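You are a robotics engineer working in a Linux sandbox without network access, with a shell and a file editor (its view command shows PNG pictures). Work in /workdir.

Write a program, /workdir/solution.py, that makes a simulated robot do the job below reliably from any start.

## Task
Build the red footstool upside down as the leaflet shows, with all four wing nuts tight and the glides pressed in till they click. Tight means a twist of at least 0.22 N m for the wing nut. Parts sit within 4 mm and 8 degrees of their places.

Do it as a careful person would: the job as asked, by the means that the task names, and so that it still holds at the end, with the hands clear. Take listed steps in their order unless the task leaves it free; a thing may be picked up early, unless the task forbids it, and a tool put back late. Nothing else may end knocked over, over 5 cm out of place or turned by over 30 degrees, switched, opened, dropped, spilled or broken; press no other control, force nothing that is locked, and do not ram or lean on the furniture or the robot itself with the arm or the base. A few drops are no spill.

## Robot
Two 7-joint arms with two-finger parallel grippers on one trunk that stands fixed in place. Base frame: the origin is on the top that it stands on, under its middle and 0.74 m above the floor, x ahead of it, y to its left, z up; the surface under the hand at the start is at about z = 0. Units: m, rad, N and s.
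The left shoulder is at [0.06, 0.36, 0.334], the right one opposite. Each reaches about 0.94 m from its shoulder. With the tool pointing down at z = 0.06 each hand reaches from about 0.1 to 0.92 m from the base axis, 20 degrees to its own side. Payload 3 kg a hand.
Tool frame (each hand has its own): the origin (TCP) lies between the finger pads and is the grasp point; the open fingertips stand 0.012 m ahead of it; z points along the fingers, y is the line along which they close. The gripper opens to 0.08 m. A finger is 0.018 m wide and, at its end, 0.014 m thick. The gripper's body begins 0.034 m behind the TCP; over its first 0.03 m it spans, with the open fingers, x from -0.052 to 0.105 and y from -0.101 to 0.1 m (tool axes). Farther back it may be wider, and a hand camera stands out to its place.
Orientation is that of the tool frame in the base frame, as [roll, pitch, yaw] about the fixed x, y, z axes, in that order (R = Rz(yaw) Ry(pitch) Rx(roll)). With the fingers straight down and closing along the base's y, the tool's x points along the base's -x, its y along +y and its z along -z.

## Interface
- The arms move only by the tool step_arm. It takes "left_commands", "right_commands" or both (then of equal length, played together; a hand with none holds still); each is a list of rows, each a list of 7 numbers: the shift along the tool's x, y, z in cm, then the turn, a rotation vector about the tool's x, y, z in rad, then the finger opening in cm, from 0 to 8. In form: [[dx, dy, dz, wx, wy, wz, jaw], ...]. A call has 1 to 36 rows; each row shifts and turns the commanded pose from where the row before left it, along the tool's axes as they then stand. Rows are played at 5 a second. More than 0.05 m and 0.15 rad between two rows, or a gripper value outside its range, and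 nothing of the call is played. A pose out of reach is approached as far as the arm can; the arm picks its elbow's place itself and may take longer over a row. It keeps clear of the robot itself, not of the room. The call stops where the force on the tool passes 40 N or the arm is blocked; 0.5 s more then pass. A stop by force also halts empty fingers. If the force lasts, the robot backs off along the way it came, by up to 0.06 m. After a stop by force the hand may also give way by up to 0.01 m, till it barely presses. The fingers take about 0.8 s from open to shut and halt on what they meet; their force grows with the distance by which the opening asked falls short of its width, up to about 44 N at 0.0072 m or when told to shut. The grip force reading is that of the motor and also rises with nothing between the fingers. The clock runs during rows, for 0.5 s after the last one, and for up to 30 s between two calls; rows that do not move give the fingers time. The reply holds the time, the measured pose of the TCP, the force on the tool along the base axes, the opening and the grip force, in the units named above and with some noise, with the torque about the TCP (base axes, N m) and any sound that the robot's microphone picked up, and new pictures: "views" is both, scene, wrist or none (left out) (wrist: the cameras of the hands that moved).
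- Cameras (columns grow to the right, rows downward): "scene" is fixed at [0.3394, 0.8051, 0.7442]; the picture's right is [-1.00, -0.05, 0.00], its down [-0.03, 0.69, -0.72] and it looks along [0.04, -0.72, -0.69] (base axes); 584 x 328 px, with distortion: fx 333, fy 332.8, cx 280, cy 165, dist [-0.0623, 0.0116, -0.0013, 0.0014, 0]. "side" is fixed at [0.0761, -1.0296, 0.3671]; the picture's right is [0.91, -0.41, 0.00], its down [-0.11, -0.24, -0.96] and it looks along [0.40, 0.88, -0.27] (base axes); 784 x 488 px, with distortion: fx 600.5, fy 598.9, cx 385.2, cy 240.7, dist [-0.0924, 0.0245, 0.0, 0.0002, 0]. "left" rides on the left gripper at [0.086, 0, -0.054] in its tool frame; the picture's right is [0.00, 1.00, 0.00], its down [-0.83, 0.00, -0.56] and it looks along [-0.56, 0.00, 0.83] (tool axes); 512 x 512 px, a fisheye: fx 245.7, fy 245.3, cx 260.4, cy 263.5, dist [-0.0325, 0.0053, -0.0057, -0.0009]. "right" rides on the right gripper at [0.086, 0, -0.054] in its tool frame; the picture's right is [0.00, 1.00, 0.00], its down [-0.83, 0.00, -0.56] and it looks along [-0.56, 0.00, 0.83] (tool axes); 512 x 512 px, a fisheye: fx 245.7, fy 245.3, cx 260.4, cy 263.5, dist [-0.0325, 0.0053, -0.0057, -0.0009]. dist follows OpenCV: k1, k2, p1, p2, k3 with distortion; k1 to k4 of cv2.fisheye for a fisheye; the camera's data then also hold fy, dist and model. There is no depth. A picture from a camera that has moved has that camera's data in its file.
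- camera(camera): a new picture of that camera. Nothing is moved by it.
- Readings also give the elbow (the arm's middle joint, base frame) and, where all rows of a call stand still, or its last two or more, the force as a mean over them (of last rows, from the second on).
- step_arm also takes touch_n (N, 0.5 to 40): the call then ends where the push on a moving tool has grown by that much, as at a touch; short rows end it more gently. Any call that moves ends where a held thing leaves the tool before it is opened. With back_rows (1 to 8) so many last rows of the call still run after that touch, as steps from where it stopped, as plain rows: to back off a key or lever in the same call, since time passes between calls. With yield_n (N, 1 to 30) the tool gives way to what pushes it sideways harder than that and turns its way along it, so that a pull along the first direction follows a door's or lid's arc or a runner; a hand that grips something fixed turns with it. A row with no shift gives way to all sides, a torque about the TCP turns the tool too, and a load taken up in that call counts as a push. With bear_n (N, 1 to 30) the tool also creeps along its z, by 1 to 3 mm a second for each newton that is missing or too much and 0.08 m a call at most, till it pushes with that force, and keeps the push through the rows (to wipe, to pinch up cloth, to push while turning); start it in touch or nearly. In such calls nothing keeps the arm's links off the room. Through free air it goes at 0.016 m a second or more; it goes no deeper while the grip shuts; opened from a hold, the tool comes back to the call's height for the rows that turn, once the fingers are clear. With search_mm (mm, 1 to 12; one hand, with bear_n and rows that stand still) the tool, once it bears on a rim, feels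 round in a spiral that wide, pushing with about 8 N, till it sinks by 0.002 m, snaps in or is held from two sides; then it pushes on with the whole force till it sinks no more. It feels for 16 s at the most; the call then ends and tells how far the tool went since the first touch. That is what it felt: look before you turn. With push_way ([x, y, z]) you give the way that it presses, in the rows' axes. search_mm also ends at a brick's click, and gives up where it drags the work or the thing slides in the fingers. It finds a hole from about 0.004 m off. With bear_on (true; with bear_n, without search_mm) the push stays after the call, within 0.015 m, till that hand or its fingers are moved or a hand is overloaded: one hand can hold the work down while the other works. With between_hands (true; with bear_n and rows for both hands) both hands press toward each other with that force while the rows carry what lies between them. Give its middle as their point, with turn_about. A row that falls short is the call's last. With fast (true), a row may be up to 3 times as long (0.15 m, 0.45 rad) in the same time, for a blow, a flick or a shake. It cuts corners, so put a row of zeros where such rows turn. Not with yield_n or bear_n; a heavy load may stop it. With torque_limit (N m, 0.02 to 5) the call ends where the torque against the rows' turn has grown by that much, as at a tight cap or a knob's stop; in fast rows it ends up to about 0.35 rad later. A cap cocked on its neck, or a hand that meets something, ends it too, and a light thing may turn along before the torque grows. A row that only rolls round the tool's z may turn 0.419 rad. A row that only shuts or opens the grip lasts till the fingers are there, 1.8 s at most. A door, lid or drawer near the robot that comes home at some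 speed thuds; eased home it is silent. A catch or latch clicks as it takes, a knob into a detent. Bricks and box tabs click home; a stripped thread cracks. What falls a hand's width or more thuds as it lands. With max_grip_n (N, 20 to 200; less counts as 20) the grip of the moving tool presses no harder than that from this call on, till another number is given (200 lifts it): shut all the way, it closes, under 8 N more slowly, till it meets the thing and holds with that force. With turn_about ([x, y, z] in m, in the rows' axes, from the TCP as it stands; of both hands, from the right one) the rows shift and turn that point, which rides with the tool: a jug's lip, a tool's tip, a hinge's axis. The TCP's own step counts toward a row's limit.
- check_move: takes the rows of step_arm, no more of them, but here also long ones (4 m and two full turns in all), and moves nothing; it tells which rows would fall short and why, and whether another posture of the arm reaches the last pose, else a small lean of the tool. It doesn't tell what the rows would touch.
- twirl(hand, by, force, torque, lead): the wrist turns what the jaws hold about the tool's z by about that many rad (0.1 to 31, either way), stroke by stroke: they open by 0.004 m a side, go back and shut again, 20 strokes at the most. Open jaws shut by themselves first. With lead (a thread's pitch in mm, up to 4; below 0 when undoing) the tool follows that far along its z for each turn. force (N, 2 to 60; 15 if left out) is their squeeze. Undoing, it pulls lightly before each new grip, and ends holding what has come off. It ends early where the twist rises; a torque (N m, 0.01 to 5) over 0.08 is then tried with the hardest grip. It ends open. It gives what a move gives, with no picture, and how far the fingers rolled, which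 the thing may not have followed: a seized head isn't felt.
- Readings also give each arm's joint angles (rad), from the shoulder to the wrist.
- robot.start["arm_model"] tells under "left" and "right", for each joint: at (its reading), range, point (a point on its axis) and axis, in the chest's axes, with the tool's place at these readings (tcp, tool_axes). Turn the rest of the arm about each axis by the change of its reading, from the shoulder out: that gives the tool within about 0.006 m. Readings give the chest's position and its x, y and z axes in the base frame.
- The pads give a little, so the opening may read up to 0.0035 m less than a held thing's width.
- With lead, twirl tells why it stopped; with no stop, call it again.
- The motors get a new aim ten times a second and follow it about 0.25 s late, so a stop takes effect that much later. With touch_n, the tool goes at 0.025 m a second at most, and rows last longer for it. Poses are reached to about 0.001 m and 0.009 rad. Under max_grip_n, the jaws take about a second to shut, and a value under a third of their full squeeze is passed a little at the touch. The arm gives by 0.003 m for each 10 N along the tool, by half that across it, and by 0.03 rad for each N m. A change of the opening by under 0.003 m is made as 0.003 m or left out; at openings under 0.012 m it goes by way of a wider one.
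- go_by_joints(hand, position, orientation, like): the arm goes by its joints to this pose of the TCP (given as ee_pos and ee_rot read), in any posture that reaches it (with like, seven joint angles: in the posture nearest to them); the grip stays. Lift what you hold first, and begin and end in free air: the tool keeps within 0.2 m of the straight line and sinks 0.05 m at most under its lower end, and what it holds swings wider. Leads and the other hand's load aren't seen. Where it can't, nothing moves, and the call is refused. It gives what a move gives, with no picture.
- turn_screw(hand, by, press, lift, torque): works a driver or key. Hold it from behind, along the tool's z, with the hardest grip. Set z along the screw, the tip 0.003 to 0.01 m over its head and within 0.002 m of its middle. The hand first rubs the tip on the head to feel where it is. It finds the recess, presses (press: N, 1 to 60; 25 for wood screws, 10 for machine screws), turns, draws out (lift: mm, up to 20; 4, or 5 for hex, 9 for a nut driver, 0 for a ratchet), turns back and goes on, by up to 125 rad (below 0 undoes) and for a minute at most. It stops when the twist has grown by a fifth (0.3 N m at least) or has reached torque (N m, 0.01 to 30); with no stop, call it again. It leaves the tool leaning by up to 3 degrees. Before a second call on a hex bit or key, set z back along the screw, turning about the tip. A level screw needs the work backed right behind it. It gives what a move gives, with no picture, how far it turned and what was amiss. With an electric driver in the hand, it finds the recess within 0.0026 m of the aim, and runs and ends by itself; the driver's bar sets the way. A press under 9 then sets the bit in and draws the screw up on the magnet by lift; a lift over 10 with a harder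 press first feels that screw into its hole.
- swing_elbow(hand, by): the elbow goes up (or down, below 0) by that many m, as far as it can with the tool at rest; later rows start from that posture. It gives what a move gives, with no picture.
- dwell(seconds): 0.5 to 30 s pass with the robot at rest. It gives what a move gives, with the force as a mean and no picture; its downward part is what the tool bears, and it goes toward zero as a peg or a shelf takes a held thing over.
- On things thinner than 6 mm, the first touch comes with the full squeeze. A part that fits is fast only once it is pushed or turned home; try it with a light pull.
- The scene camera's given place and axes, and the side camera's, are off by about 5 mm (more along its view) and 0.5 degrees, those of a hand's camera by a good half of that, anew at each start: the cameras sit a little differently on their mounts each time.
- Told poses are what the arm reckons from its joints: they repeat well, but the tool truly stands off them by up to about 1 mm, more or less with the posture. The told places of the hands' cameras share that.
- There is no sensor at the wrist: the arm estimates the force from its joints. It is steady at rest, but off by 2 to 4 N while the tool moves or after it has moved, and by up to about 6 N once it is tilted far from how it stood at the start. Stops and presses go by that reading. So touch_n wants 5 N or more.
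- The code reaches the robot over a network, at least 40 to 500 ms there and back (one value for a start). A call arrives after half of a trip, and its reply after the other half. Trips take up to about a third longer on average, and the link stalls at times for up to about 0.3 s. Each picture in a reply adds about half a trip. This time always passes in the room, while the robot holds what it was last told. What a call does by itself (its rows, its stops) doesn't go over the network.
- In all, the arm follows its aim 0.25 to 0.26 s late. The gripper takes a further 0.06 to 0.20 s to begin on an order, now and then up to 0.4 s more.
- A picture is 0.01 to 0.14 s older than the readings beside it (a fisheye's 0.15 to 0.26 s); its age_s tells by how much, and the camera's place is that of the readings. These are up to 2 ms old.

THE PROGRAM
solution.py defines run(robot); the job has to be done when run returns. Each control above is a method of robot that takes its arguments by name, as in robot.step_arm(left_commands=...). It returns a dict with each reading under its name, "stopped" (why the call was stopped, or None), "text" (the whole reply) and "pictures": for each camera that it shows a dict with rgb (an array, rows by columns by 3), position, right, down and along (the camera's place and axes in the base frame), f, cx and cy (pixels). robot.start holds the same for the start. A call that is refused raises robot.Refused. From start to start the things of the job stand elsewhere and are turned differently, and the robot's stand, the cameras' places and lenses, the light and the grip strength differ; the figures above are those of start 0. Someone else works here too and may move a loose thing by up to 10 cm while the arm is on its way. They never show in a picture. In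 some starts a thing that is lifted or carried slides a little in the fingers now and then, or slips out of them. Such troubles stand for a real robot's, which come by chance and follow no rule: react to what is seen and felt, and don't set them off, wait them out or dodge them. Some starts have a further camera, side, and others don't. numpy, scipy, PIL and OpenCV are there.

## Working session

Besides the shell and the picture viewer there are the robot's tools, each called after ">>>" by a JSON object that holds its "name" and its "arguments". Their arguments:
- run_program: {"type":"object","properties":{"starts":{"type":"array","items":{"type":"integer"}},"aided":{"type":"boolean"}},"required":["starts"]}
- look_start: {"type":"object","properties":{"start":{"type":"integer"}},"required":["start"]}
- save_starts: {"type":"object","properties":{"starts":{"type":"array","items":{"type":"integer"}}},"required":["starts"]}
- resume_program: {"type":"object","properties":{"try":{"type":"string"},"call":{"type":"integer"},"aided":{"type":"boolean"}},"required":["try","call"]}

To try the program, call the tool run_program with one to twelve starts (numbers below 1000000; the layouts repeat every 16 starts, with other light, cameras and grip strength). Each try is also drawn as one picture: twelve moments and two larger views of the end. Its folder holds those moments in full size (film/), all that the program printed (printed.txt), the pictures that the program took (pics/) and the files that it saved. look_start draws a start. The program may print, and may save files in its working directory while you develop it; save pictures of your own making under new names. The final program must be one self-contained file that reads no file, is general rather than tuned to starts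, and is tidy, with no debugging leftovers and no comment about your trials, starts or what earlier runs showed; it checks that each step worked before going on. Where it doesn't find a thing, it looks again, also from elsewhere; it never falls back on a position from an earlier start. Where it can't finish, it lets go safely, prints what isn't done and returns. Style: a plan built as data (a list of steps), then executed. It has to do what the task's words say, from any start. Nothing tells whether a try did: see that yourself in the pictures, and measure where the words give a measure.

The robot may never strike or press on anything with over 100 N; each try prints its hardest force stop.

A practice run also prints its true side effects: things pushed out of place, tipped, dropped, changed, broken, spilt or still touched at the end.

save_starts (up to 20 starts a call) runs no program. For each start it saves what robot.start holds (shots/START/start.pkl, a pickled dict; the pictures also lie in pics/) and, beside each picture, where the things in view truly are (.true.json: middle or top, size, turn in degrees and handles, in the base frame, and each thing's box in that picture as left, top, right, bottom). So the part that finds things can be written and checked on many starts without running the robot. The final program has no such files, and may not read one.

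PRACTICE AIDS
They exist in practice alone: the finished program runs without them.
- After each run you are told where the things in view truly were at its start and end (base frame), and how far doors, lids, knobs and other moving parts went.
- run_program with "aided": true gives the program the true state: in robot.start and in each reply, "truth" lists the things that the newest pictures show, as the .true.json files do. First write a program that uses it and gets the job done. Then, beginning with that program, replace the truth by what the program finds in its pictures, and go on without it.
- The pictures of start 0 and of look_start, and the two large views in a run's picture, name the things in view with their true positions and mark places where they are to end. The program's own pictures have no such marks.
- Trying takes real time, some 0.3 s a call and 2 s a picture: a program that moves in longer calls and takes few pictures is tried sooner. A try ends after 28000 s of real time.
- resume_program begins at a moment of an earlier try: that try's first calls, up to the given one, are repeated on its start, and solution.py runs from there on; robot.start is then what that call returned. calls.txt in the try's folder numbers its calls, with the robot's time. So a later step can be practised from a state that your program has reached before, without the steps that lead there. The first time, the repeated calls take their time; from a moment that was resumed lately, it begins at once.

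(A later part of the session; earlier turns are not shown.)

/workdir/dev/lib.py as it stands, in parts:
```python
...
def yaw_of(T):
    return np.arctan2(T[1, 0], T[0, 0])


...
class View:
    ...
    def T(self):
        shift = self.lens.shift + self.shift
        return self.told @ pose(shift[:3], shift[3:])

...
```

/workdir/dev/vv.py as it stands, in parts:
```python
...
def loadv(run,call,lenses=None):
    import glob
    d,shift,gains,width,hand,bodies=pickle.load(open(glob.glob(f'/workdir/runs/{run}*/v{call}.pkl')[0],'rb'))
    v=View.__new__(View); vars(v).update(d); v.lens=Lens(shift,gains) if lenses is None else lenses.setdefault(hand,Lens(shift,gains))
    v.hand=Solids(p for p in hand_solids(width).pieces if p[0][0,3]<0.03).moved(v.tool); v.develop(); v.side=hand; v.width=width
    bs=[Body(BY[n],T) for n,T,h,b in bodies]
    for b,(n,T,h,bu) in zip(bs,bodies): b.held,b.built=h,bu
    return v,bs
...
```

>>> {"name": "run_program", "arguments": {"starts": [159,156,144,146,158,145]}}

```text
start 159: the program ran to its end; ended at 2475 s after 1142 calls; force stops 0; side effects: none; picture: runs/044_start159/film.png
truly, at the start (base frame, m): padded footstool top middle [0.292, -0.117, 0.069], turned -88.0 degrees; turned leg middle [0.342, 0.315, 0.089], turned -56.0 degrees; turned leg middle [-0.007, 0.146, 0.089], turned 68.0 degrees; turned leg middle [0.563, 0.159, 0.089], turned 121.0 degrees; turned leg middle [0.511, -0.013, 0.089], turned 21.0 degrees; long rail middle [0.415, -0.425, 0.024], turned -87.0 degrees; long rail middle [0.474, -0.389, 0.024], turned 94.0 degrees; notched rail middle [0.342, -0.489, 0.024], turned 70.0 degrees; notched rail middle [0.383, -0.642, 0.024], turned 23.0 degrees; long cleat middle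 [0.279, -0.45, 0.006], turned -87.0 degrees; short cleat middle [0.187, -0.427, 0.006], turned 88.0 degrees; wing nut middle [0.075, -0.059, 0.01], turned 90.0 degrees; wing nut middle [0.137, -0.246, 0.01], turned 15.0 degrees; wing nut middle [0.16, 0.088, 0.01], turned 161.0 degrees; wing nut middle [0.215, 0.32, 0.01], turned -132.0 degrees; floor glide middle [0.036, -0.075, 0.011], turned -87.0 degrees
truly, at the end (base frame, m): padded footstool top middle [0.286, -0.112, 0.069], turned -94.0 degrees; turned leg middle [0.368, -0.007, 0.144], turned 174.0 degrees; turned leg middle [0.204, -0.217, 0.144], turned -2.0 degrees; turned leg middle [0.354, -0.226, 0.144], turned 83.0 degrees; turned leg middle [0.217, 0.003, 0.144], turned -94.0 degrees; long rail middle [0.211, -0.107, 0.092], turned 86.0 degrees; long rail middle [0.361, -0.116, 0.092], turned -93.0 degrees; notched rail middle [0.279, -0.22, 0.092], turned 177.0 degrees; notched rail middle [0.292, -0.001, 0.092], turned -3.0 degrees; long cleat middle [0.286, -0.111, 0.11], turned 87.0 degrees; short cleat middle [0.286, -0.113, 0.122], turned 176.0 degrees; wing nut middle [0.282, -0.169, 0.126], turned -148.0 degrees; wing nut middle [0.246, -0.109, 0.138], turned -33.0 degrees; wing nut middle [0.289, -0.054, 0.126], turned 73.0 degrees; wing nut middle [0.326, -0.114, 0.138], turned -180.0 degrees; floor glide middle [0.217, 0.003, 0.233], turned -107.0 degrees
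set the legs into the sockets, slots inward: the leg is not where it was
start the wing nuts on the studs: the wing nut is not where it was
DONE 705

start 156: the program ran to its end; ended at 3470 s after 1570 calls; force stops 0; side effects: none; picture: runs/044_start156/film.png
truly, at the start (base frame, m): padded footstool top middle [0.309, 0.074, 0.069], turned -85.0 degrees; turned leg middle [0.489, 0.183, 0.089], turned -38.0 degrees; turned leg middle [0.139, 0.116, 0.089], turned -174.0 degrees; turned leg middle [0.438, 0.163, 0.02], turned -4.0 degrees; turned leg middle [0.571, 0.365, 0.089], turned 8.0 degrees; long rail middle [0.359, -0.298, 0.024], turned -91.0 degrees; long rail middle [0.456, -0.307, 0.024], turned 56.0 degrees; notched rail middle [0.405, -0.124, 0.024], turned 169.0 degrees; notched rail middle [0.308, -0.238, 0.024], turned -89.0 degrees; long cleat middle [0.255, -0.223, 0.006], turned -90.0 degrees; short cleat middle [0.01, -0.22, 0.006], turned -42.0 degrees; wing nut middle [0.477, 0.484, 0.01], turned 60.0 degrees; wing nut middle [0.341, 0.527, 0.01], turned -155.0 degrees; wing nut middle [0.397, 0.494, 0.01], turned -107.0 degrees; wing nut middle [0.18, 0.387, 0.01], turned -114.0 degrees; floor glide middle [0.251, 0.584, 0.011], turned -63.0 degrees
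truly, at the end (base frame, m): padded footstool top middle [0.309, 0.075, 0.069], turned -87.0 degrees; turned leg middle [0.378, 0.189, 0.144], turned -178.0 degrees; turned leg middle [0.227, 0.181, 0.144], turned -86.0 degrees; turned leg middle [0.239, -0.039, 0.144], turned 3.0 degrees; turned leg middle [0.389, -0.03, 0.144], turned 93.0 degrees; long rail middle [0.234, 0.07, 0.092], turned -87.0 degrees; long rail middle [0.383, 0.079, 0.092], turned -87.0 degrees; notched rail middle [0.314, -0.034, 0.092], turned -177.0 degrees; notched rail middle [0.303, 0.186, 0.092], turned -177.0 degrees; long cleat middle [0.308, 0.076, 0.11], turned -87.0 degrees; short cleat middle [0.308, 0.075, 0.122], turned -176.0 degrees; wing nut middle [0.312, 0.017, 0.126], turned 126.0 degrees; wing nut middle [0.269, 0.073, 0.138], turned 24.0 degrees; wing nut middle [0.349, 0.077, 0.138], turned -131.0 degrees; wing nut middle [0.306, 0.133, 0.126], turned -7.0 degrees; floor glide middle [0.239, -0.039, 0.235], turned 76.0 degrees
move parts that would get shut in: the left arm finds no free path
move parts that would get shut in: the right arm finds no free path
move parts that would get shut in: the short cleat is not where it was
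move parts that would get shut in: the short cleat slipped out of the fingers
move parts that would get shut in: the long rail did not sit in the fingers as it should
set the glides into the legs: the glide slipped out of the fingers
set the glides into the legs: the glide is out of reach
set the glides into the legs: the glide is out of reach
set the glides into the legs: the glide is out of reach
set the glides into the legs: the glide is out of reach
set the glides into the legs: the glide is out of reach
set the glides into the legs: the glide is out of reach
set the glides into the legs: the glide is out of reach
set the glides into the legs: the glide is out of reach
FAILED set the glides into the legs

start 144: the program ran to its end; ended at 2088 s after 1079 calls; force stops 0; side effects: none; picture: runs/044_start144/film.png
truly, at the start (base frame, m): padded footstool top middle [0.372, -0.058, 0.069], turned -89.0 degrees; turned leg middle [0.142, 0.068, 0.089], turned 34.0 degrees; turned leg middle [0.08, 0.122, 0.02], turned 0.0 degrees; turned leg middle [0.564, 0.24, 0.089], turned -116.0 degrees; turned leg middle [0.538, -0.052, 0.089], turned -76.0 degrees; long rail middle [0.438, -0.369, 0.024], turned -69.0 degrees; long rail middle [0.441, -0.546, 0.024], turned 8.0 degrees; notched rail middle [0.343, -0.323, 0.024], turned -82.0 degrees; notched rail middle [0.581, -0.371, 0.024], turned -84.0 degrees; long cleat middle [0.247, -0.346, 0.006], turned 115.0 degrees; short cleat middle [0.176, -0.11, 0.006], turned 66.0 degrees; wing nut middle [0.245, 0.331, 0.01], turned -48.0 degrees; wing nut middle [0.539, 0.335, 0.01], turned 169.0 degrees; wing nut middle [0.203, 0.194, 0.01], turned -172.0 degrees; wing nut middle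 [0.15, 0.141, 0.01], turned -86.0 degrees; floor glide middle [0.209, 0.258, 0.011], turned -118.0 degrees
truly, at the end (base frame, m): padded footstool top middle [0.369, -0.059, 0.069], turned -90.0 degrees; turned leg middle [0.293, 0.051, 0.144], turned -93.0 degrees; turned leg middle [0.295, -0.169, 0.144], turned 1.0 degrees; turned leg middle [0.445, -0.168, 0.144], turned 90.0 degrees; turned leg middle [0.444, 0.051, 0.144], turned -180.0 degrees; long rail middle [0.294, -0.059, 0.092], turned 90.0 degrees; long rail middle [0.444, -0.058, 0.092], turned 90.0 degrees; notched rail middle [0.369, -0.168, 0.092], turned -180.0 degrees; notched rail middle [0.368, 0.051, 0.092], turned 0.0 degrees; long cleat middle [0.369, -0.058, 0.11], turned -90.0 degrees; short cleat middle [0.368, -0.058, 0.122], turned 1.0 degrees; wing nut middle [0.368, -0.001, 0.126], turned -120.0 degrees; wing nut middle [0.329, -0.059, 0.138], turned 4.0 degrees; wing nut middle [0.409, -0.059, 0.138], turned -83.0 degrees; wing nut middle [0.369, -0.117, 0.126], turned -169.0 degrees; floor glide middle [0.444, 0.051, 0.233], turned 93.0 degrees
start the wing nuts on the studs: the wing nut does not go in
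start the wing nuts on the studs: the wing nut is not where it was
start the wing nuts on the studs: the wing nut slipped out of the fingers
DONE 451

start 146: the program ran to its end; ended at 2666 s after 1197 calls; force stops 0; side effects: none; picture: runs/044_start146/film.png
truly, at the start (base frame, m): padded footstool top middle [0.252, -0.081, 0.069], turned -176.0 degrees; turned leg middle [0.4, 0.429, 0.089], turned -172.0 degrees; turned leg middle [0.058, 0.099, 0.089], turned -122.0 degrees; turned leg middle [0.543, 0.327, 0.089], turned 93.0 degrees; turned leg middle [0.491, -0.087, 0.089], turned -178.0 degrees; long rail middle [0.452, -0.45, 0.024], turned -171.0 degrees; long rail middle [0.556, -0.367, 0.024], turned 177.0 degrees; notched rail middle [0.409, -0.282, 0.024], turned -108.0 degrees; notched rail middle [0.45, -0.553, 0.024], turned -47.0 degrees; long cleat middle [0.307, -0.42, 0.006], turned -86.0 degrees; short cleat middle [0.192, -0.406, 0.006], turned 103.0 degrees; wing nut middle [0.256, 0.356, 0.01], turned -52.0 degrees; wing nut middle [0.152, 0.217, 0.01], turned 108.0 degrees; wing nut middle [0.189, 0.143, 0.01], turned -111.0 degrees; wing nut middle [0.428, 0.082, 0.01], turned -75.0 degrees; floor glide middle [0.025, 0.222, 0.011], turned -65.0 degrees
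truly, at the end (base frame, m): padded footstool top middle [0.253, -0.082, 0.069], turned -177.0 degrees; turned leg middle [0.368, -0.151, 0.144], turned 93.0 degrees; turned leg middle [0.14, -0.013, 0.144], turned -86.0 degrees; turned leg middle [0.148, -0.163, 0.144], turned 1.0 degrees; turned leg middle [0.359, -0.001, 0.144], turned -177.0 degrees; long rail middle [0.259, -0.156, 0.092], turned -177.0 degrees; long rail middle [0.249, -0.007, 0.092], turned -177.0 degrees; notched rail middle [0.144, -0.089, 0.092], turned 93.0 degrees; notched rail middle [0.363, -0.076, 0.092], turned 93.0 degrees; long cleat middle [0.252, -0.083, 0.11], turned -176.0 degrees; short cleat middle [0.253, -0.082, 0.122], turned -86.0 degrees; wing nut middle [0.195, -0.085, 0.126], turned -26.0 degrees; wing nut middle [0.251, -0.042, 0.138], turned 101.0 degrees; wing nut middle [0.311, -0.078, 0.126], turned 167.0 degrees; wing nut middle [0.255, -0.122, 0.138], turned 62.0 degrees; floor glide middle [0.14, -0.013, 0.233], turned 76.0 degrees
slide the notched rails into the slots, notch up: the notched rail slipped out of the fingers
lay the short cleat over its studs: the short cleat is not where it was
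start the wing nuts on the studs: the wing nut slipped out of the fingers
DONE 455

start 158: the program ran to its end; ended at 2358 s after 1080 calls; force stops 4, the hardest at 40 N; side effects: none; picture: runs/044_start158/film.png
truly, at the start (base frame, m): padded footstool top middle [0.372, 0.005, 0.069], turned -89.0 degrees; turned leg middle [0.609, 0.327, 0.089], turned -161.0 degrees; turned leg middle [0.469, 0.434, 0.089], turned -169.0 degrees; turned leg middle [0.191, 0.445, 0.089], turned -25.0 degrees; turned leg middle [0.534, 0.182, 0.089], turned 85.0 degrees; long rail middle [0.448, -0.252, 0.024], turned -86.0 degrees; long rail middle [0.594, -0.324, 0.024], turned 127.0 degrees; notched rail middle [0.381, -0.293, 0.024], turned 107.0 degrees; notched rail middle [0.464, -0.419, 0.024], turned -63.0 degrees; long cleat middle [0.293, -0.279, 0.006], turned -101.0 degrees; short cleat middle [0.147, -0.157, 0.006], turned 84.0 degrees; wing nut middle [0.186, 0.263, 0.01], turned 135.0 degrees; wing nut middle [0.217, 0.011, 0.01], turned 76.0 degrees; wing nut middle [0.087, 0.128, 0.01], turned -35.0 degrees; wing nut middle [0.271, 0.453, 0.01], turned 169.0 degrees; floor glide middle [0.292, 0.52, 0.011], turned 50.0 degrees
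truly, at the end (base frame, m): padded footstool top middle [0.368, 0.005, 0.069], turned -89.0 degrees; turned leg middle [0.442, 0.116, 0.144], turned -179.0 degrees; turned leg middle [0.444, -0.104, 0.144], turned 90.0 degrees; turned leg middle [0.291, 0.113, 0.144], turned -88.0 degrees; turned leg middle [0.295, -0.107, 0.144], turned 1.0 degrees; long rail middle [0.444, 0.006, 0.092], turned 91.0 degrees; long rail middle [0.292, 0.003, 0.092], turned 91.0 degrees; notched rail middle [0.37, -0.105, 0.092], turned -179.0 degrees; notched rail middle [0.366, 0.116, 0.092], turned -179.0 degrees; long cleat middle [0.367, 0.005, 0.11], turned -89.0 degrees; short cleat middle [0.369, 0.005, 0.122], turned 1.0 degrees; wing nut middle [0.367, 0.063, 0.126], turned -8.0 degrees; wing nut middle [0.328, 0.004, 0.138], turned -78.0 degrees; wing nut middle [0.408, 0.005, 0.138], turned 22.0 degrees; wing nut middle [0.369, -0.053, 0.126], turned 158.0 degrees; floor glide middle [0.295, -0.107, 0.235], turned 25.0 degrees
set the glides into the legs: the glide is not where it was
set the glides into the legs: the glide is not where it was
set the glides into the legs: the left hand met something
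set the glides into the legs: the left arm was stopped on its way
set the glides into the legs: the left arm was stopped on its way
set the glides into the legs: the left arm was stopped on its way
set the glides into the legs: the left arm was stopped on its way
set the glides into the legs: the left hand met something
set the glides into the legs: the left hand met something
FAILED set the glides into the legs

start 145: the program ran to its end; ended at 1837 s after 908 calls; force stops 0; side effects: none; picture: runs/044_start145/film.png
truly, at the start (base frame, m): padded footstool top middle [0.336, -0.07, 0.069], turned -86.0 degrees; turned leg middle [0.165, 0.142, 0.089], turned -153.0 degrees; turned leg middle [0.505, -0.143, 0.089], turned -34.0 degrees; turned leg middle [0.195, 0.373, 0.089], turned 68.0 degrees; turned leg middle [0.381, 0.087, 0.081], turned 0.0 degrees; long rail middle [0.439, -0.333, 0.024], turned -89.0 degrees; long rail middle [0.651, -0.301, 0.024], turned 176.0 degrees; notched rail middle [0.646, -0.392, 0.024], turned -145.0 degrees; notched rail middle [0.496, -0.489, 0.024], turned 107.0 degrees; long cleat middle [0.323, -0.37, 0.006], turned -71.0 degrees; short cleat middle [0.195, -0.311, 0.006], turned 52.0 degrees; wing nut middle [0.528, 0.045, 0.01], turned -96.0 degrees; wing nut middle [0.527, 0.322, 0.01], turned 165.0 degrees; wing nut middle [0.22, 0.201, 0.01], turned -165.0 degrees; floor glide middle [0.153, -0.002, 0.011], turned 40.0 degrees; floor glide middle [0.269, 0.363, 0.011], turned 35.0 degrees
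truly, at the end (base frame, m): padded footstool top middle [0.326, -0.068, 0.069], turned -88.0 degrees; turned leg middle [0.246, 0.039, 0.144], turned -87.0 degrees; turned leg middle [0.255, -0.181, 0.144], turned 3.0 degrees; turned leg middle [0.405, -0.174, 0.144], turned 93.0 degrees; turned leg middle [0.396, 0.045, 0.144], turned 180.0 degrees; long rail middle [0.251, -0.071, 0.092], turned -88.0 degrees; long rail middle [0.4, -0.065, 0.092], turned 92.0 degrees; notched rail middle [0.331, -0.177, 0.092], turned 3.0 degrees; notched rail middle [0.321, 0.043, 0.092], turned -177.0 degrees; long cleat middle [0.326, -0.068, 0.11], turned -87.0 degrees; short cleat middle [0.327, -0.068, 0.122], turned 3.0 degrees; wing nut middle [0.328, -0.126, 0.126], turned 6.0 degrees; wing nut middle [0.286, -0.069, 0.138], turned 36.0 degrees; wing nut middle [0.323, -0.01, 0.126], turned -89.0 degrees; wing nut middle [0.366, -0.066, 0.138], turned -63.0 degrees; floor glide middle [0.255, -0.181, 0.233], turned 6.0 degrees
set the legs into the sockets, slots inward: the leg is not where it was
DONE 500
```

```bash
cd /workdir; grep -nE "^(!!|-- (loosen|rake|aside|review|choose)|== saved)" runs/044_start158/log.txt | tail -48 | cut -c1-200
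```

```text
1231:-- review [560.   0.   0.]
1242:-- review [603.34 239.7   10.49]
1252:-- review [360.   0.   0.]
1262:-- review [531.08  42.39  33.73]
1273:-- review [384.5  422.34  35.14]
1286:-- choose glide: r1.2 x0 z24 p-0 w24 d4 from [533.  38.  -0.] to [ 443. -105.  223.] (0.2s)
1324:== saved s10_2 at call 871, cpu 263 t1931 mem 382
1325:-- choose glide: l1.4 x0 z24 p-0 w24 d4 from [382. 432.   0.] to [ 294. -106.  222.] (0.2s)
1333:!! TROUBLE the glide is not where it was < action set_in carry take see
1334:-- review [382.1 431.9  88.6]
1345:-- review [291.9 519.5  10.9]
1354:-- review [140. 550.   0.]
1362:-- review [360. 280.   0.]
1372:-- review [560. 550.   0.]
1380:-- review [140. 280.   0.]
1394:-- choose glide: l2.2 x0 z26 p-20 w24 d4 from [293. 520.  -0.] to [ 294. -106.  222.] (2.0s)
1432:== saved s10_3 at call 941, cpu 276 t2072 mem 382
1433:-- choose glide: l9.2 x-0 z6 p150 w24 d18 from [291. 528.  22.] SPOT tilt90 to [595. 249.  12.] (0.8s)
1439:!! TROUBLE the glide is not where it was < action set_in carry take see
1440:-- review [290.7 527.8  81.1]
1448:-- review [140. 550.   0.]
1456:-- review [360. 280.   0.]
1466:-- review [560. 550.   0.]
1474:-- review [140. 280.   0.]
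1487:-- review [560. 280.   0.]
1497:-- choose glide: l9.6 x-0 z6 p150 w24 d18 from [455. 424.  22.] SPOT tilt90 to [600. 251.  12.] (0.9s)
1518:!! TROUBLE the left hand met something < set_in carry set_down feel reach
1522:-- review [600.9 244.8  54.4]
1531:-- choose glide: l8.7 x-1 z8 p149 w23 d18 held SPOT tilt90 to [605. 249.  12.] (0.9s)
1534:!! TROUBLE the left arm was stopped on its way < set_down travel follow_path <genexpr> swing
1537:-- review [593.1 240.1 106.2]
1546:-- choose glide: l8.1 x-1 z8 p149 w23 d12 held SPOT tilt90 to [600.  31.  12.] (0.9s)
1550:!! TROUBLE the left arm was stopped on its way < set_down travel follow_path <genexpr> swing
1553:-- review [595.6  32.3  84.7]
1563:-- choose glide: l8.1 x-1 z8 p149 w23 d12 held SPOT tilt90 to [ 600. -229.   12.] (0.8s)
1566:!! TROUBLE the left arm was stopped on its way < set_down travel follow_path <genexpr> swing
1569:-- review [ 596.6 -127.2  129.5]
1578:-- choose glide: l8.6 x-1 z8 p149 w23 d18 held SPOT tilt90 to [595. 249.  12.] (1.4s)
1581:!! TROUBLE the left arm was stopped on its way < set_down travel follow_path <genexpr> swing
1584:-- review [628.  115.3 126.2]
1592:-- choose glide: l9.1 x-1 z8 p149 w23 d18 held SPOT tilt90 to [600.  11.  12.] (1.0s)
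1601:!! TROUBLE the left hand met something < set_in carry set_down feel reach
1605:-- review [600.4   2.7  74.6]
1614:-- choose glide: l9.4 x-1 z8 p149 w23 d18 held SPOT tilt90 to [600.  11.  12.] (1.4s)
1623:!! TROUBLE the left hand met something < set_in carry set_down feel reach
1624:== saved failed at call 1062, cpu 304 t2321 mem 382
1628:-- review [599.9   2.9  73.9]
1637:-- aside glide: l1.9 x-1 z8 p149 w23 d6 held SPOT tilt180 to [600. 240.  22.] (0.5s)
```

View /workdir/runs/044_start158/film.png

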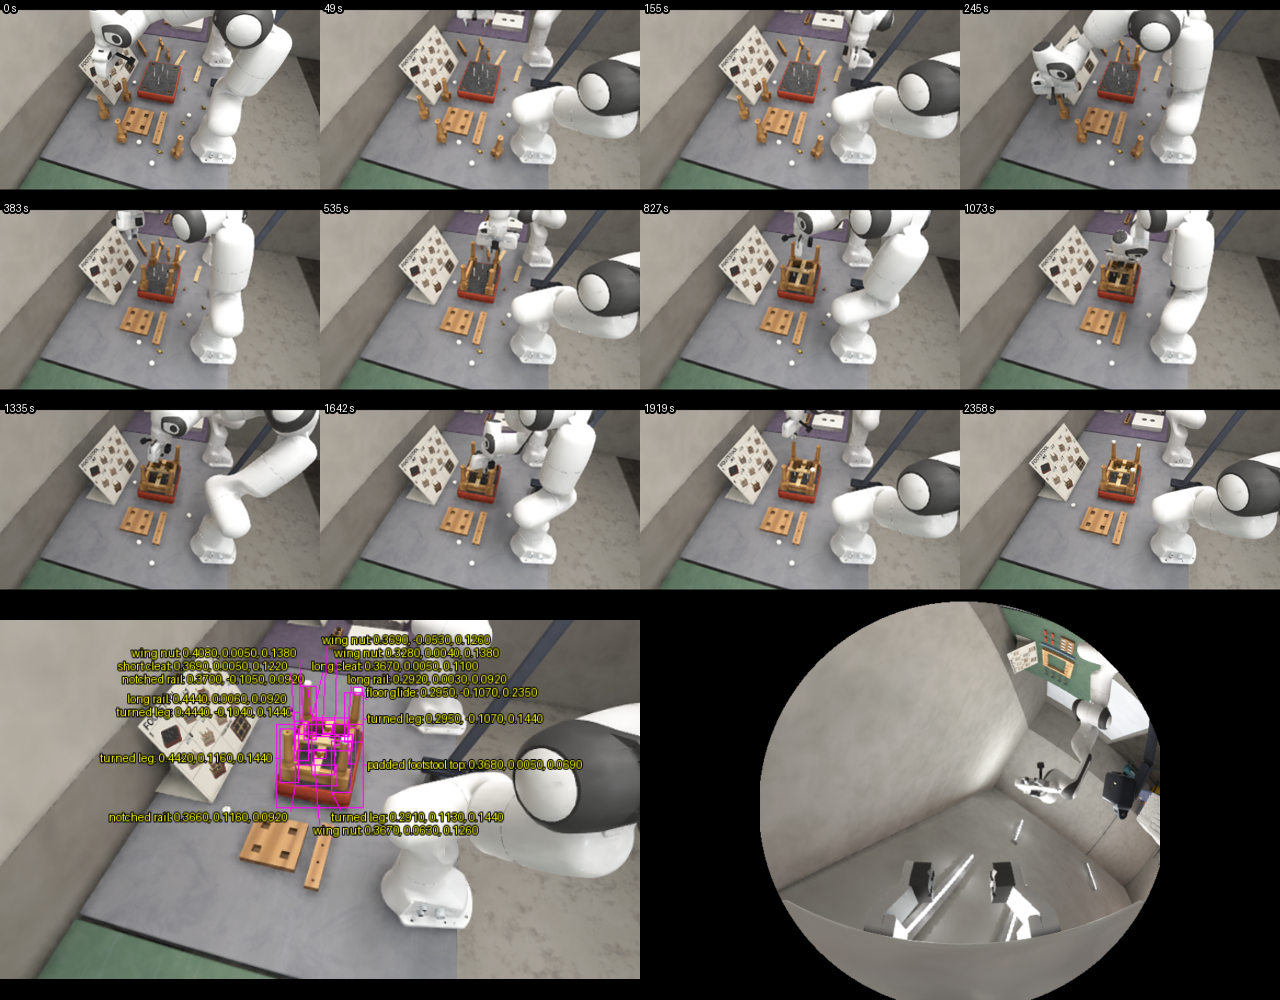

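```bash
cd /workdir; grep -nE "found|lose" runs/044_start158/log.txt | grep -E "leaflet|glide" | cut -c1-200; sed -n 1200,1232p runs/044_start158/log.txt | cut -c1-170
```

```text
58:  found glide score 0.77 at [162.11 206.82   0.  ] yaw 147.0 tilt 0.0 moved [0. 0. 0.] [0. 0. 0.]
68:  found glide score 0.77 at [533.29  38.48  -0.01] yaw 5.7 tilt 0.0 moved [0. 0. 0.] [0. 0. 0.]
1240:  found glide score 0.74 at [533.62  38.4   -0.  ] yaw -168.2 tilt 0.0 moved [0. 0. 0.] [0. 0. 0.]
1250:  found glide score 0.72 at [381.53 432.65   0.  ] yaw -100.5 tilt 0.0 moved [0. 0. 0.] [0. 0. 0.]
1284:  found glide score 0.66 at [291.88 519.81  -0.01] yaw -9.3 tilt 0.0 moved [0. 0. 0.] [0. 0. 0.]
1391:  found glide score 0.69 at [292.78 519.51  -0.  ] yaw -157.4 tilt 0.0 moved [0. 0. 0.] [0. 0. 0.]
1392:  found glide score 0.73 at [290.91 527.86  21.8 ] yaw -113.5 tilt 180.0 moved [0. 0. 0.] [0. 0. 0.]
1495:  found glide score 0.76 at [455.31 424.36  21.79] yaw 158.9 tilt 180.0 moved [0. 0. 0.] [0. 0. 0.]
#795 t1787.0 r step_ar right=2 views=wrist p [161.7 206.6  89.2] F [ 0.4  1.5 -0.5] M [0.   0.18 0.04] w40.1 g0.0  
  refit glide score 0.72 at [161.82 205.84   0.01] yaw 99.3 tilt 0.0 moved [-0.92  0.44  0.  ] [-0. -0. -0.]
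#796 t1789.4 r step_ar right=8 touch=10.000000001337504 p [161.8 206.   54.1] F [-0.1  0.4  0.4] M [0.05 0.06 0.2 ] w40.1 g0.0  
#797 t1790.5 r step_ar right=2 views=wrist p [161.8 206.   54.2] F [-0.1  0.4  0.5] M [0.05 0.07 0.2 ] w40.1 g0.1  
  refit glide score 0.67 at [162.08 206.13   0.01] yaw 99.3 tilt 0.0 moved [ 0.25 -0.3   0.  ] [ 0. -0.  0.]
#798 t1792.6 r step_ar right=6 touch=10.000000001384425 p [161.8 206.3  23.8] F [ 0.1  1.3 -1.1] M [-0.04  0.09  0.1 ] w40.1 g0.0  
#799 t1793.7 r step_ar right=1 p [161.8 206.3  23.8] F [ 0.1  1.2 -1.1] M [-0.03  0.09  0.1 ] w22.4 g21.1  
#800 t1795.4 r step_ar right=5 p [161.9 205.7  88.7] F [ 0.3  1.  -2. ] M [-0.08  0.26  0.15] w22.4 g20.2  
#801 t1796.6 r step_ar right=2 views=wrist p [161.8 205.9  88.6] F [ 0.3  0.9 -2.1] M [-0.06  0.26  0.15] w22.4 g21.0  
  held glide score 0.35 at [161.56 206.35  64.79] yaw 99.3 tilt 0.2 moved [-0.46  0.23 -0.19] [ 0.16  0.1  -0.  ]
#802 t1798.7 r go_by_j  p [200.3 217.1 210.4] F [ 0.   1.1 -1.3] M [ 0.03  0.12 -0.17] w22.4 g20.9  
#803 t1801.1 r go_by_j  p [272.  149.3 308.9] F [-0.2  2.  -1.4] M [ 0.05  0.22 -0.01] w22.4 g21.1  
#804 t1802.5 r go_by_j  p [290.8 114.6 281.7] F [ 0.2  0.9 -1.9] M [-0.01  0.08  0.13] w22.4 g21.2  
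#805 t1803.6 r step_ar right=2 views=wrist p [290.8 114.4 281.3] F [-1.2  1.7 -2.3] M [-0.1   0.    0.16] w22.4 g21.1  
  held glide score 0.51 at [291.17 114.53 257.59] yaw -28.8 tilt 0.4 moved [ 0.11  0.13 -0.1 ] [ 0.1   0.08 -0.  ]
  top True at [368.27   5.73   0.04] moved [ 0.99 -0.55 -0.59] -0.1
  refit leg score 0.67 at [290.93 113.73  55.27] yaw -88.5 tilt 0.3 moved [ 0.53 -0.6   0.17] [-0.    0.16  0.31]
#806 t1805.0 r step_ar right=1 p [291.  112.7 281.2] F [ 0.6  2.3 -1.5] M [-0.2   0.17  0.09] w22.4 g21.0  
#807 t1806.5 r step_ar right=4 touch=10.000106409831455 p [291.3 112.4 264.8] F [-1.1  1.2 -0.4] M [0.06 0.13 0.06] w22.4 g21.0  
#808 t1807.6 r step_ar right=2 views=wrist p [291.4 112.9 264.9] F [-0.8  1.8 -0.3] M [0.03 0.09 0.05] w22.4 g21.0  
  held glide score 0.57 at [291.74 113.33 241.33] yaw -28.5 tilt 0.6 moved [ 0.08  0.17 -0.14] [ 0.09  0.1  -0.  ]
  top True at [368.51   5.08   0.03] moved [ 0.24 -0.65 -0.02] 0.0
  refit leg score 0.68 at [291.22 113.73  55.33] yaw -88.2 tilt 0.3 moved [-0.57 -0.05  0.08] [0.08 0.06 0.23]
#809 t1809.0 r step_ar right=1 touch=10.000242252502531 p [291.1 112.9 260.6] F [-0.1  1.2 -0.9] M [0.   0.17 0.1 ] w22.4 g21.0  
#810 t1811.1 r step_ar right=7 touch=8 p [291.3 113.  250. ] F [ 0.6  1.3 -1.2] M [0.01 0.05 0.02] w22.4 g21.1  
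#811 t1812.2 r step_ar right=1 p [291.3 113.  249.9] F [ 0.6  1.4 -1.1] M [0.   0.05 0.02] w31.6 g0.0  
#812 t1813.3 r step_ar right=2 p [291.2 112.6 282. ] F [-0.8  2.1 -2. ] M [-0.12  0.04 -0.1 ] w31.6 g0.1  
#813 t1814.4 r step_ar right=2 views=wrist p [291.2 112.8 281.8] F [-0.7  2.2 -2. ] M [-0.13  0.05 -0.1 ] w31.6 g0.0  
  top True at [368.27   4.94  -0.  ] moved [-0.25 -0.14 -0.03] -0.0
  refit leg score 0.67 at [291.02 113.81  55.27] yaw -88.3 tilt 0.4 moved [ 0.11 -0.12 -0.02] [ 0.09  0.2  -0.02]
== saved s10_1 at call 813, cpu 238 t1814 mem 382
-- review [560.   0.   0.]
#814 t1816.7 r go_by_j  p [435.1  84.2 294.2] F [-0.8  1.3 -1.1] M [-0.1   0.15  0.1 ] w31.6 g0.0  
```

```bash
cd /workdir; sed -n '1325,1345p;1394,1402p;1433,1440p;1497,1552p' runs/044_start158/log.txt | sed -E 's/ M \[[^]]*\]//; s/step_ar //; s/ +/ /g' | cut -c1-190
```

```text
-- choose glide: l1.4 x0 z24 p-0 w24 d4 from [382. 432. 0.] to [ 294. -106. 222.] (0.2s)
#872 t1934.3 l left_=1 p [ 62.3 357.1 1064.4] F [ 0.5 0.3 -0.1] w38.8 g0.0 
#873 t1936.5 r go_by_j p [345.5 -16.3 779.6] F [-1.6 1.8 -2.3] w31.6 g0.2 
#874 t1939.4 r go_by_j p [ 61.9 -355.3 1064.5] F [-2.7 0.1 -0.6] w31.6 g0.0 
#875 t1941.9 l go_by_j p [555.1 47.6 566. ] F [ 0.7 -1.7 1.2] w38.8 g0.1 
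#876 t1944.6 l go_by_j p [381.8 432.1 88.5] F [-0.1 -0.3 -0.4] w38.8 g0.1 
#877 t1945.7 l left_=2 views=wrist p [382.1 431.9 88.6] F [-0.1 -0.2 -0.4] w38.8 g0.1 
 refit glide score 0.00 at [382.04 431.99 0. ] yaw -61.0 tilt 0.0 moved [0. 0. 0.] [-0. -0. -0.]
!! TROUBLE the glide is not where it was < action set_in carry take see
-- review [382.1 431.9 88.6]
#878 t1949.8 l go_by_j p [413.7 431.8 240. ] F [-0.4 -0.4 0.4] w38.8 g0.1 
#879 t1951.0 l left_=2 views=wrist p [413.6 431.8 239.9] F [-0.3 -0.4 0.6] w38.8 g0.1 
#880 t1952.7 l go_by_j p [501.9 501.1 320. ] F [ 1.1 0. -0.7] w38.8 g0.1 
#881 t1953.8 l left_=2 views=wrist p [501.8 501.1 320. ] F [ 0.9 0.1 -0.8] w38.8 g0.1 
#882 t1956.9 l go_by_j p [381.9 463.8 239.9] F [0.9 0.2 0.4] w38.8 g0.0 
#883 t1958.0 l left_=2 views=wrist p [381.9 463.9 239.9] F [0.8 0.3 0.6] w38.8 g0.0 
 refit glide score 0.18 at [291.9 519.5 -0. ] yaw -9.3 tilt 0.0 moved [ 0.07 -0.31 0. ] [-0. 0. 0.]
 refit holder plate score 0.71 at [427. 310.39 -0.1 ] yaw 0.0 tilt 0.0 moved [-0.98 1.4 0.02] [0. 0. 0.09]
 refit holder bar score 0.64 at [298.6 319.85 -0.02] yaw 90.0 tilt 0.0 moved [0.66 1.14 0.01] [ 0. 0. -0.03]
 hints [('glide', [292.0, 519.0, 11.0], 1.0)]
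-- review [291.9 519.5 10.9]
-- choose glide: l2.2 x0 z26 p-20 w24 d4 from [293. 520. -0.] to [ 294. -106. 222.] (2.0s)
#917 t2027.9 r go_by_j p [274.6 100.5 831.7] F [-1.2 2.1 -2.5] w31.6 g0.0 
#918 t2030.6 r go_by_j p [ 62.5 -355.1 1064. ] F [-2.6 2.2 -1.2] w31.6 g0.1 
#919 t2033.5 l go_by_j p [587.9 182. 519.6] F [ 0. -0.8 2. ] w38.8 g0.0 
#920 t2036.3 l go_by_j p [292.1 519.5 90.7] F [ 0.3 -0.5 0.2] w38.8 g0.1 
#921 t2037.4 l left_=2 views=wrist p [292.8 519.3 91. ] F [ 0.3 -0.6 0.3] w38.8 g0.0 
 refit glide score 0.36 at [292.18 518.64 0. ] yaw 73.8 tilt 0.0 moved [-1. 0.34 0. ] [-0. 0. -0.]
#922 t2040.3 l left_=8 touch=10.422131014815452 p [292. 518.4 55. ] F [-0.8 0.2 0.7] w38.8 g0.0 
#923 t2041.2 l left_=1 touch=10.422131014815452 p [293. 519.3 57.2] F [-0.3 0.4 0.8] w38.8 g0.1 
-- choose glide: l9.2 x-0 z6 p150 w24 d18 from [291. 528. 22.] SPOT tilt90 to [595. 249. 12.] (0.8s)
#942 t2074.4 l left_=1 p [ 293.1 -108.3 283.7] F [ 0.9 -1.6 1.2] w39.4 g0.1 
#943 t2077.3 l go_by_j p [446.8 122.7 293.3] F [1. 0.5 1.2] w39.4 g0.0 
#944 t2080.8 l go_by_j p [290.2 527.8 80.9] F [-0.5 -0.2 1.3] w39.4 g0.1 
#945 t2082.0 l left_=2 views=wrist p [290.7 527.8 81.1] F [-0.4 -0.2 1.2] w39.4 g0.0 
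 refit glide score 0.00 at [290.91 527.86 21.8 ] yaw -141.0 tilt 180.0 moved [0. 0. 0.] [-0. -0. 0.]
!! TROUBLE the glide is not where it was < action set_in carry take see
-- review [290.7 527.8 81.1]
-- choose glide: l9.6 x-0 z6 p150 w24 d18 from [455. 424. 22.] SPOT tilt90 to [600. 251. 12.] (0.9s)
#986 t2164.6 r go_by_j p [358.5 53.2 829.8] F [-0.2 0.4 -1.6] w31.6 g0.1 
#987 t2167.2 r go_by_j p [ 63.5 -354.8 1064.4] F [-3. -0.7 -2.5] w31.6 g0.1 
#988 t2170.5 l go_by_j p [545.9 130.3 667.9] F [0.9 0.3 0.4] w39.4 g0.0 
#989 t2173.8 l go_by_j p [455.9 424.4 81.4] F [0.9 0. 1. ] w39.4 g0.2 
#990 t2174.9 l left_=2 views=wrist p [455.7 424.3 81.4] F [ 0.8 -0.1 1. ] w39.4 g0.2 
 refit glide score 0.43 at [454.28 424.17 21.79] yaw -130.2 tilt 180.0 moved [ 0.81 0.66 -0. ] [-0. -0. 0.]
#991 t2177.8 l left_=8 touch=10.93777464425779 p [454.2 424.4 46.7] F [ 0.8 -0.2 -0.1] w39.4 g0.0 
#992 t2178.9 l left_=2 views=wrist p [454.3 424.3 46.9] F [ 0.8 -0.2 -0.2] w39.4 g0.3 
 refit glide score 0.44 at [453.54 423.69 21.8 ] yaw -130.2 tilt 180.0 moved [ 0.84 0.25 -0. ] [-0. -0. 0.]
#993 t2181.6 l left_=7 touch=10.937756096238424 p [453.8 422.9 16.5] F [1.5 0.5 1.8] w39.4 g0.1 
#994 t2182.9 l left_=1 p [453.9 422.9 16.5] F [1.5 0.4 1.8] w22.4 g20.8 
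#995 t2184.7 l left_=5 p [453.7 423.3 82. ] F [0.9 0.1 1.5] w22.4 g21.2 
#996 t2185.8 l left_=2 views=wrist p [454. 423.3 81.8] F [0.9 0.2 1.7] w22.4 g20.5 
 held glide score 0.30 at [453.2 422.36 89.93] yaw -130.0 tilt 179.5 moved [-2.09 -0.01 -1.36] [ 0. 0.54 -0.01]
 SLID [-2.09 -0.01 -1.36] [ 0. 0.54 -0.01] score 0.40
#997 t2191.1 l go_by_j p [578.4 273.8 104.7] F [ 1.3 -0.5 -0.4] w22.4 g20.8 
#998 t2192.8 l go_by_j p [600.8 245.2 78.4] F [1.9 0. 0.8] w22.4 g21.2 
#999 t2193.9 l left_=2 views=wrist p [600.5 244.9 78.6] F [ 1.6 -0.1 0.9] w22.4 g21.1 
 held glide score 0.35 at [600.47 252.88 77.44] yaw -56.3 tilt 89.4 moved [0.15 0.07 0.09] [-0.04 0.03 0.12]
#1000 t2196.2 l left_=8 touch=13.439425138525475 p [600.9 244.8 54.4] F [0.1 0.3 0.9] w22.4 g21.0 stopped in row 8 (left hand): TOUCH 
!! TROUBLE the left hand met something < set_in carry set_down feel reach
#1001 t2197.4 l left_=2 p [600. 243. 78.5] F [ 1.6 -1.2 0.2] w22.4 g20.9 
#1002 t2198.5 l left_=2 views=wrist p [600.2 243.1 78.4] F [ 1.6 -1.1 0.2] w22.4 g21.1 
 held glide score 0.33 at [600.07 251.12 77.25] yaw -93.7 tilt 89.6 moved [-0.03 0.08 -0.03] [-0.04 0.09 0.1 ]
-- review [600.9 244.8 54.4]
#1003 t2202.0 l go_by_j p [574.2 260.1 240.6] F [ 0.9 -0.8 0.5] w22.4 g21.1 
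#1004 t2203.1 l left_=2 views=wrist p [574.2 260.1 240.4] F [ 0.7 -0.9 0.4] w22.4 g20.6 
#1005 t2205.2 l go_by_j p [462.7 244.6 320.3] F [0.2 0.1 2.2] w22.4 g20.8 
#1006 t2206.2 l left_=2 views=wrist p [463. 244.5 320.3] F [0.2 0. 2.1] w22.4 g21.2 
#1007 t2208.9 l go_by_j p [585.1 217. 240. ] F [ 1.1 -0.1 0.5] w22.4 g21.1 
#1008 t2210.0 l left_=2 views=wrist p [585.8 217.4 239.9] F [ 1.4 -0.7 -0.4] w22.4 g21.4 
 refit holder plate score 0.63 at [427.83 311.16 -0.06] yaw -0.1 tilt 0.0 moved [-0.03 2.4 0.05] [-0. -0. 0.04]
 hints []
-- choose glide: l8.7 x-1 z8 p149 w23 d18 held SPOT tilt90 to [605. 249. 12.] (0.9s)
 OTHER POSTURE [-0.06 0.59 0.08 1.9 0.69 1.25 0.59] [-0.03 0.76 -0.02 1.74 0.83 1.45 0.53]
#1009 t2213.2 l go_by_j p [593.1 240.1 106.2] F [0.3 0.7 1.3] w22.4 g20.9 stopped (left hand): the force on the tool passed its limit at 40 N (the readings are from after the stop) 
!! TROUBLE the left arm was stopped on its way < set_down travel follow_path <genexpr> swing
#1010 t2214.3 l left_=2 views=wrist p [592.8 239.9 106.5] F [0.3 0.7 1.2] w22.4 g20.7 
 held glide score 0.27 at [597.07 247.02 106.99] yaw 54.3 tilt 101.6 moved [-0.18 0.02 -0.13] [ 0.03 0.1 -0.08]
-- review [593.1 240.1 106.2]
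#1011 t2216.7 l go_by_j p [577.8 213.1 240. ] F [0.2 0.3 0.7] w22.4 g21.1 
#1012 t2217.8 l left_=2 views=wrist p [577.8 213.1 239.8] F [0.2 0.2 0.8] w22.4 g21.2 
#1013 t2219.7 l go_by_j p [473.3 170.4 320. ] F [ 1.7 -0.7 0.4] w22.4 g21.4 
#1014 t2220.8 l left_=2 views=wrist p [473.8 170.7 319.7] F [ 0.9 -0.6 0.2] w22.4 g21.0 
#1015 t2224.3 l go_by_j p [577.4 267.5 240.2] F [-0.3 -0.2 -0.6] w22.4 g21.5 
#1016 t2225.4 l left_=2 views=wrist p [577.4 267.4 240.2] F [-0.5 0. -0.6] w22.4 g21.0 
 refit holder plate score 0.64 at [427.76 311.62 -0.01] yaw -0.1 tilt 0.0 moved [-0.07 0.47 0.05] [-0. 0. -0.02]
 hints []
-- choose glide: l8.1 x-1 z8 p149 w23 d12 held SPOT tilt90 to [600. 31. 12.] (0.9s)
#1017 t2230.3 l go_by_j p [593.4 48.7 92.2] F [ 0. -0.1 0.7] w22.4 g20.8 
 OTHER POSTURE [-0.51 0.98 0.98 2.06 0.57 0.33 0.89] [-0.55 1.1 1.04 2.04 0.61 0.28 1.05]
#1018 t2231.6 l go_by_j p [595.6 32.3 84.7] F [ 0.6 0.2 -0.3] w22.4 g21.9 stopped (left hand): the force on the tool passed its limit at 40 N (the readings are from after the stop) 
!! TROUBLE the left arm was stopped on its way < set_down travel follow_path <genexpr> swing
#1019 t2232.7 l left_=2 views=wrist p [595.4 31.9 85.8] F [ 0.8 0.2 -0.3] w22.4 g21.0 
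 held glide score 0.38 at [596.81 40.13 85.42] yaw 17.8 tilt 95.7 moved [-0.02 0.04 -0.03] [ 0.01 -0.01 -0.02]
```

```bash
cd /workdir/dev; python3 - <<'EOF'
from vv import *
v,bs=loadv('044_start158',990)
for b in bs:
    if not b.built: print(b.shape.name,(b.T[:3,3]*1000).round(), round(np.degrees(yaw_of(b.T))))
EOF
python3 vv.py 044_start158 1.0 1 877 879 921 990 992 1004
```

```text
top [368.   6.  -0.] -89
holder plate [428. 309.  -0.] 0
holder bar [301. 319.  -0.] 90
glide [455. 424.  22.] -130
```

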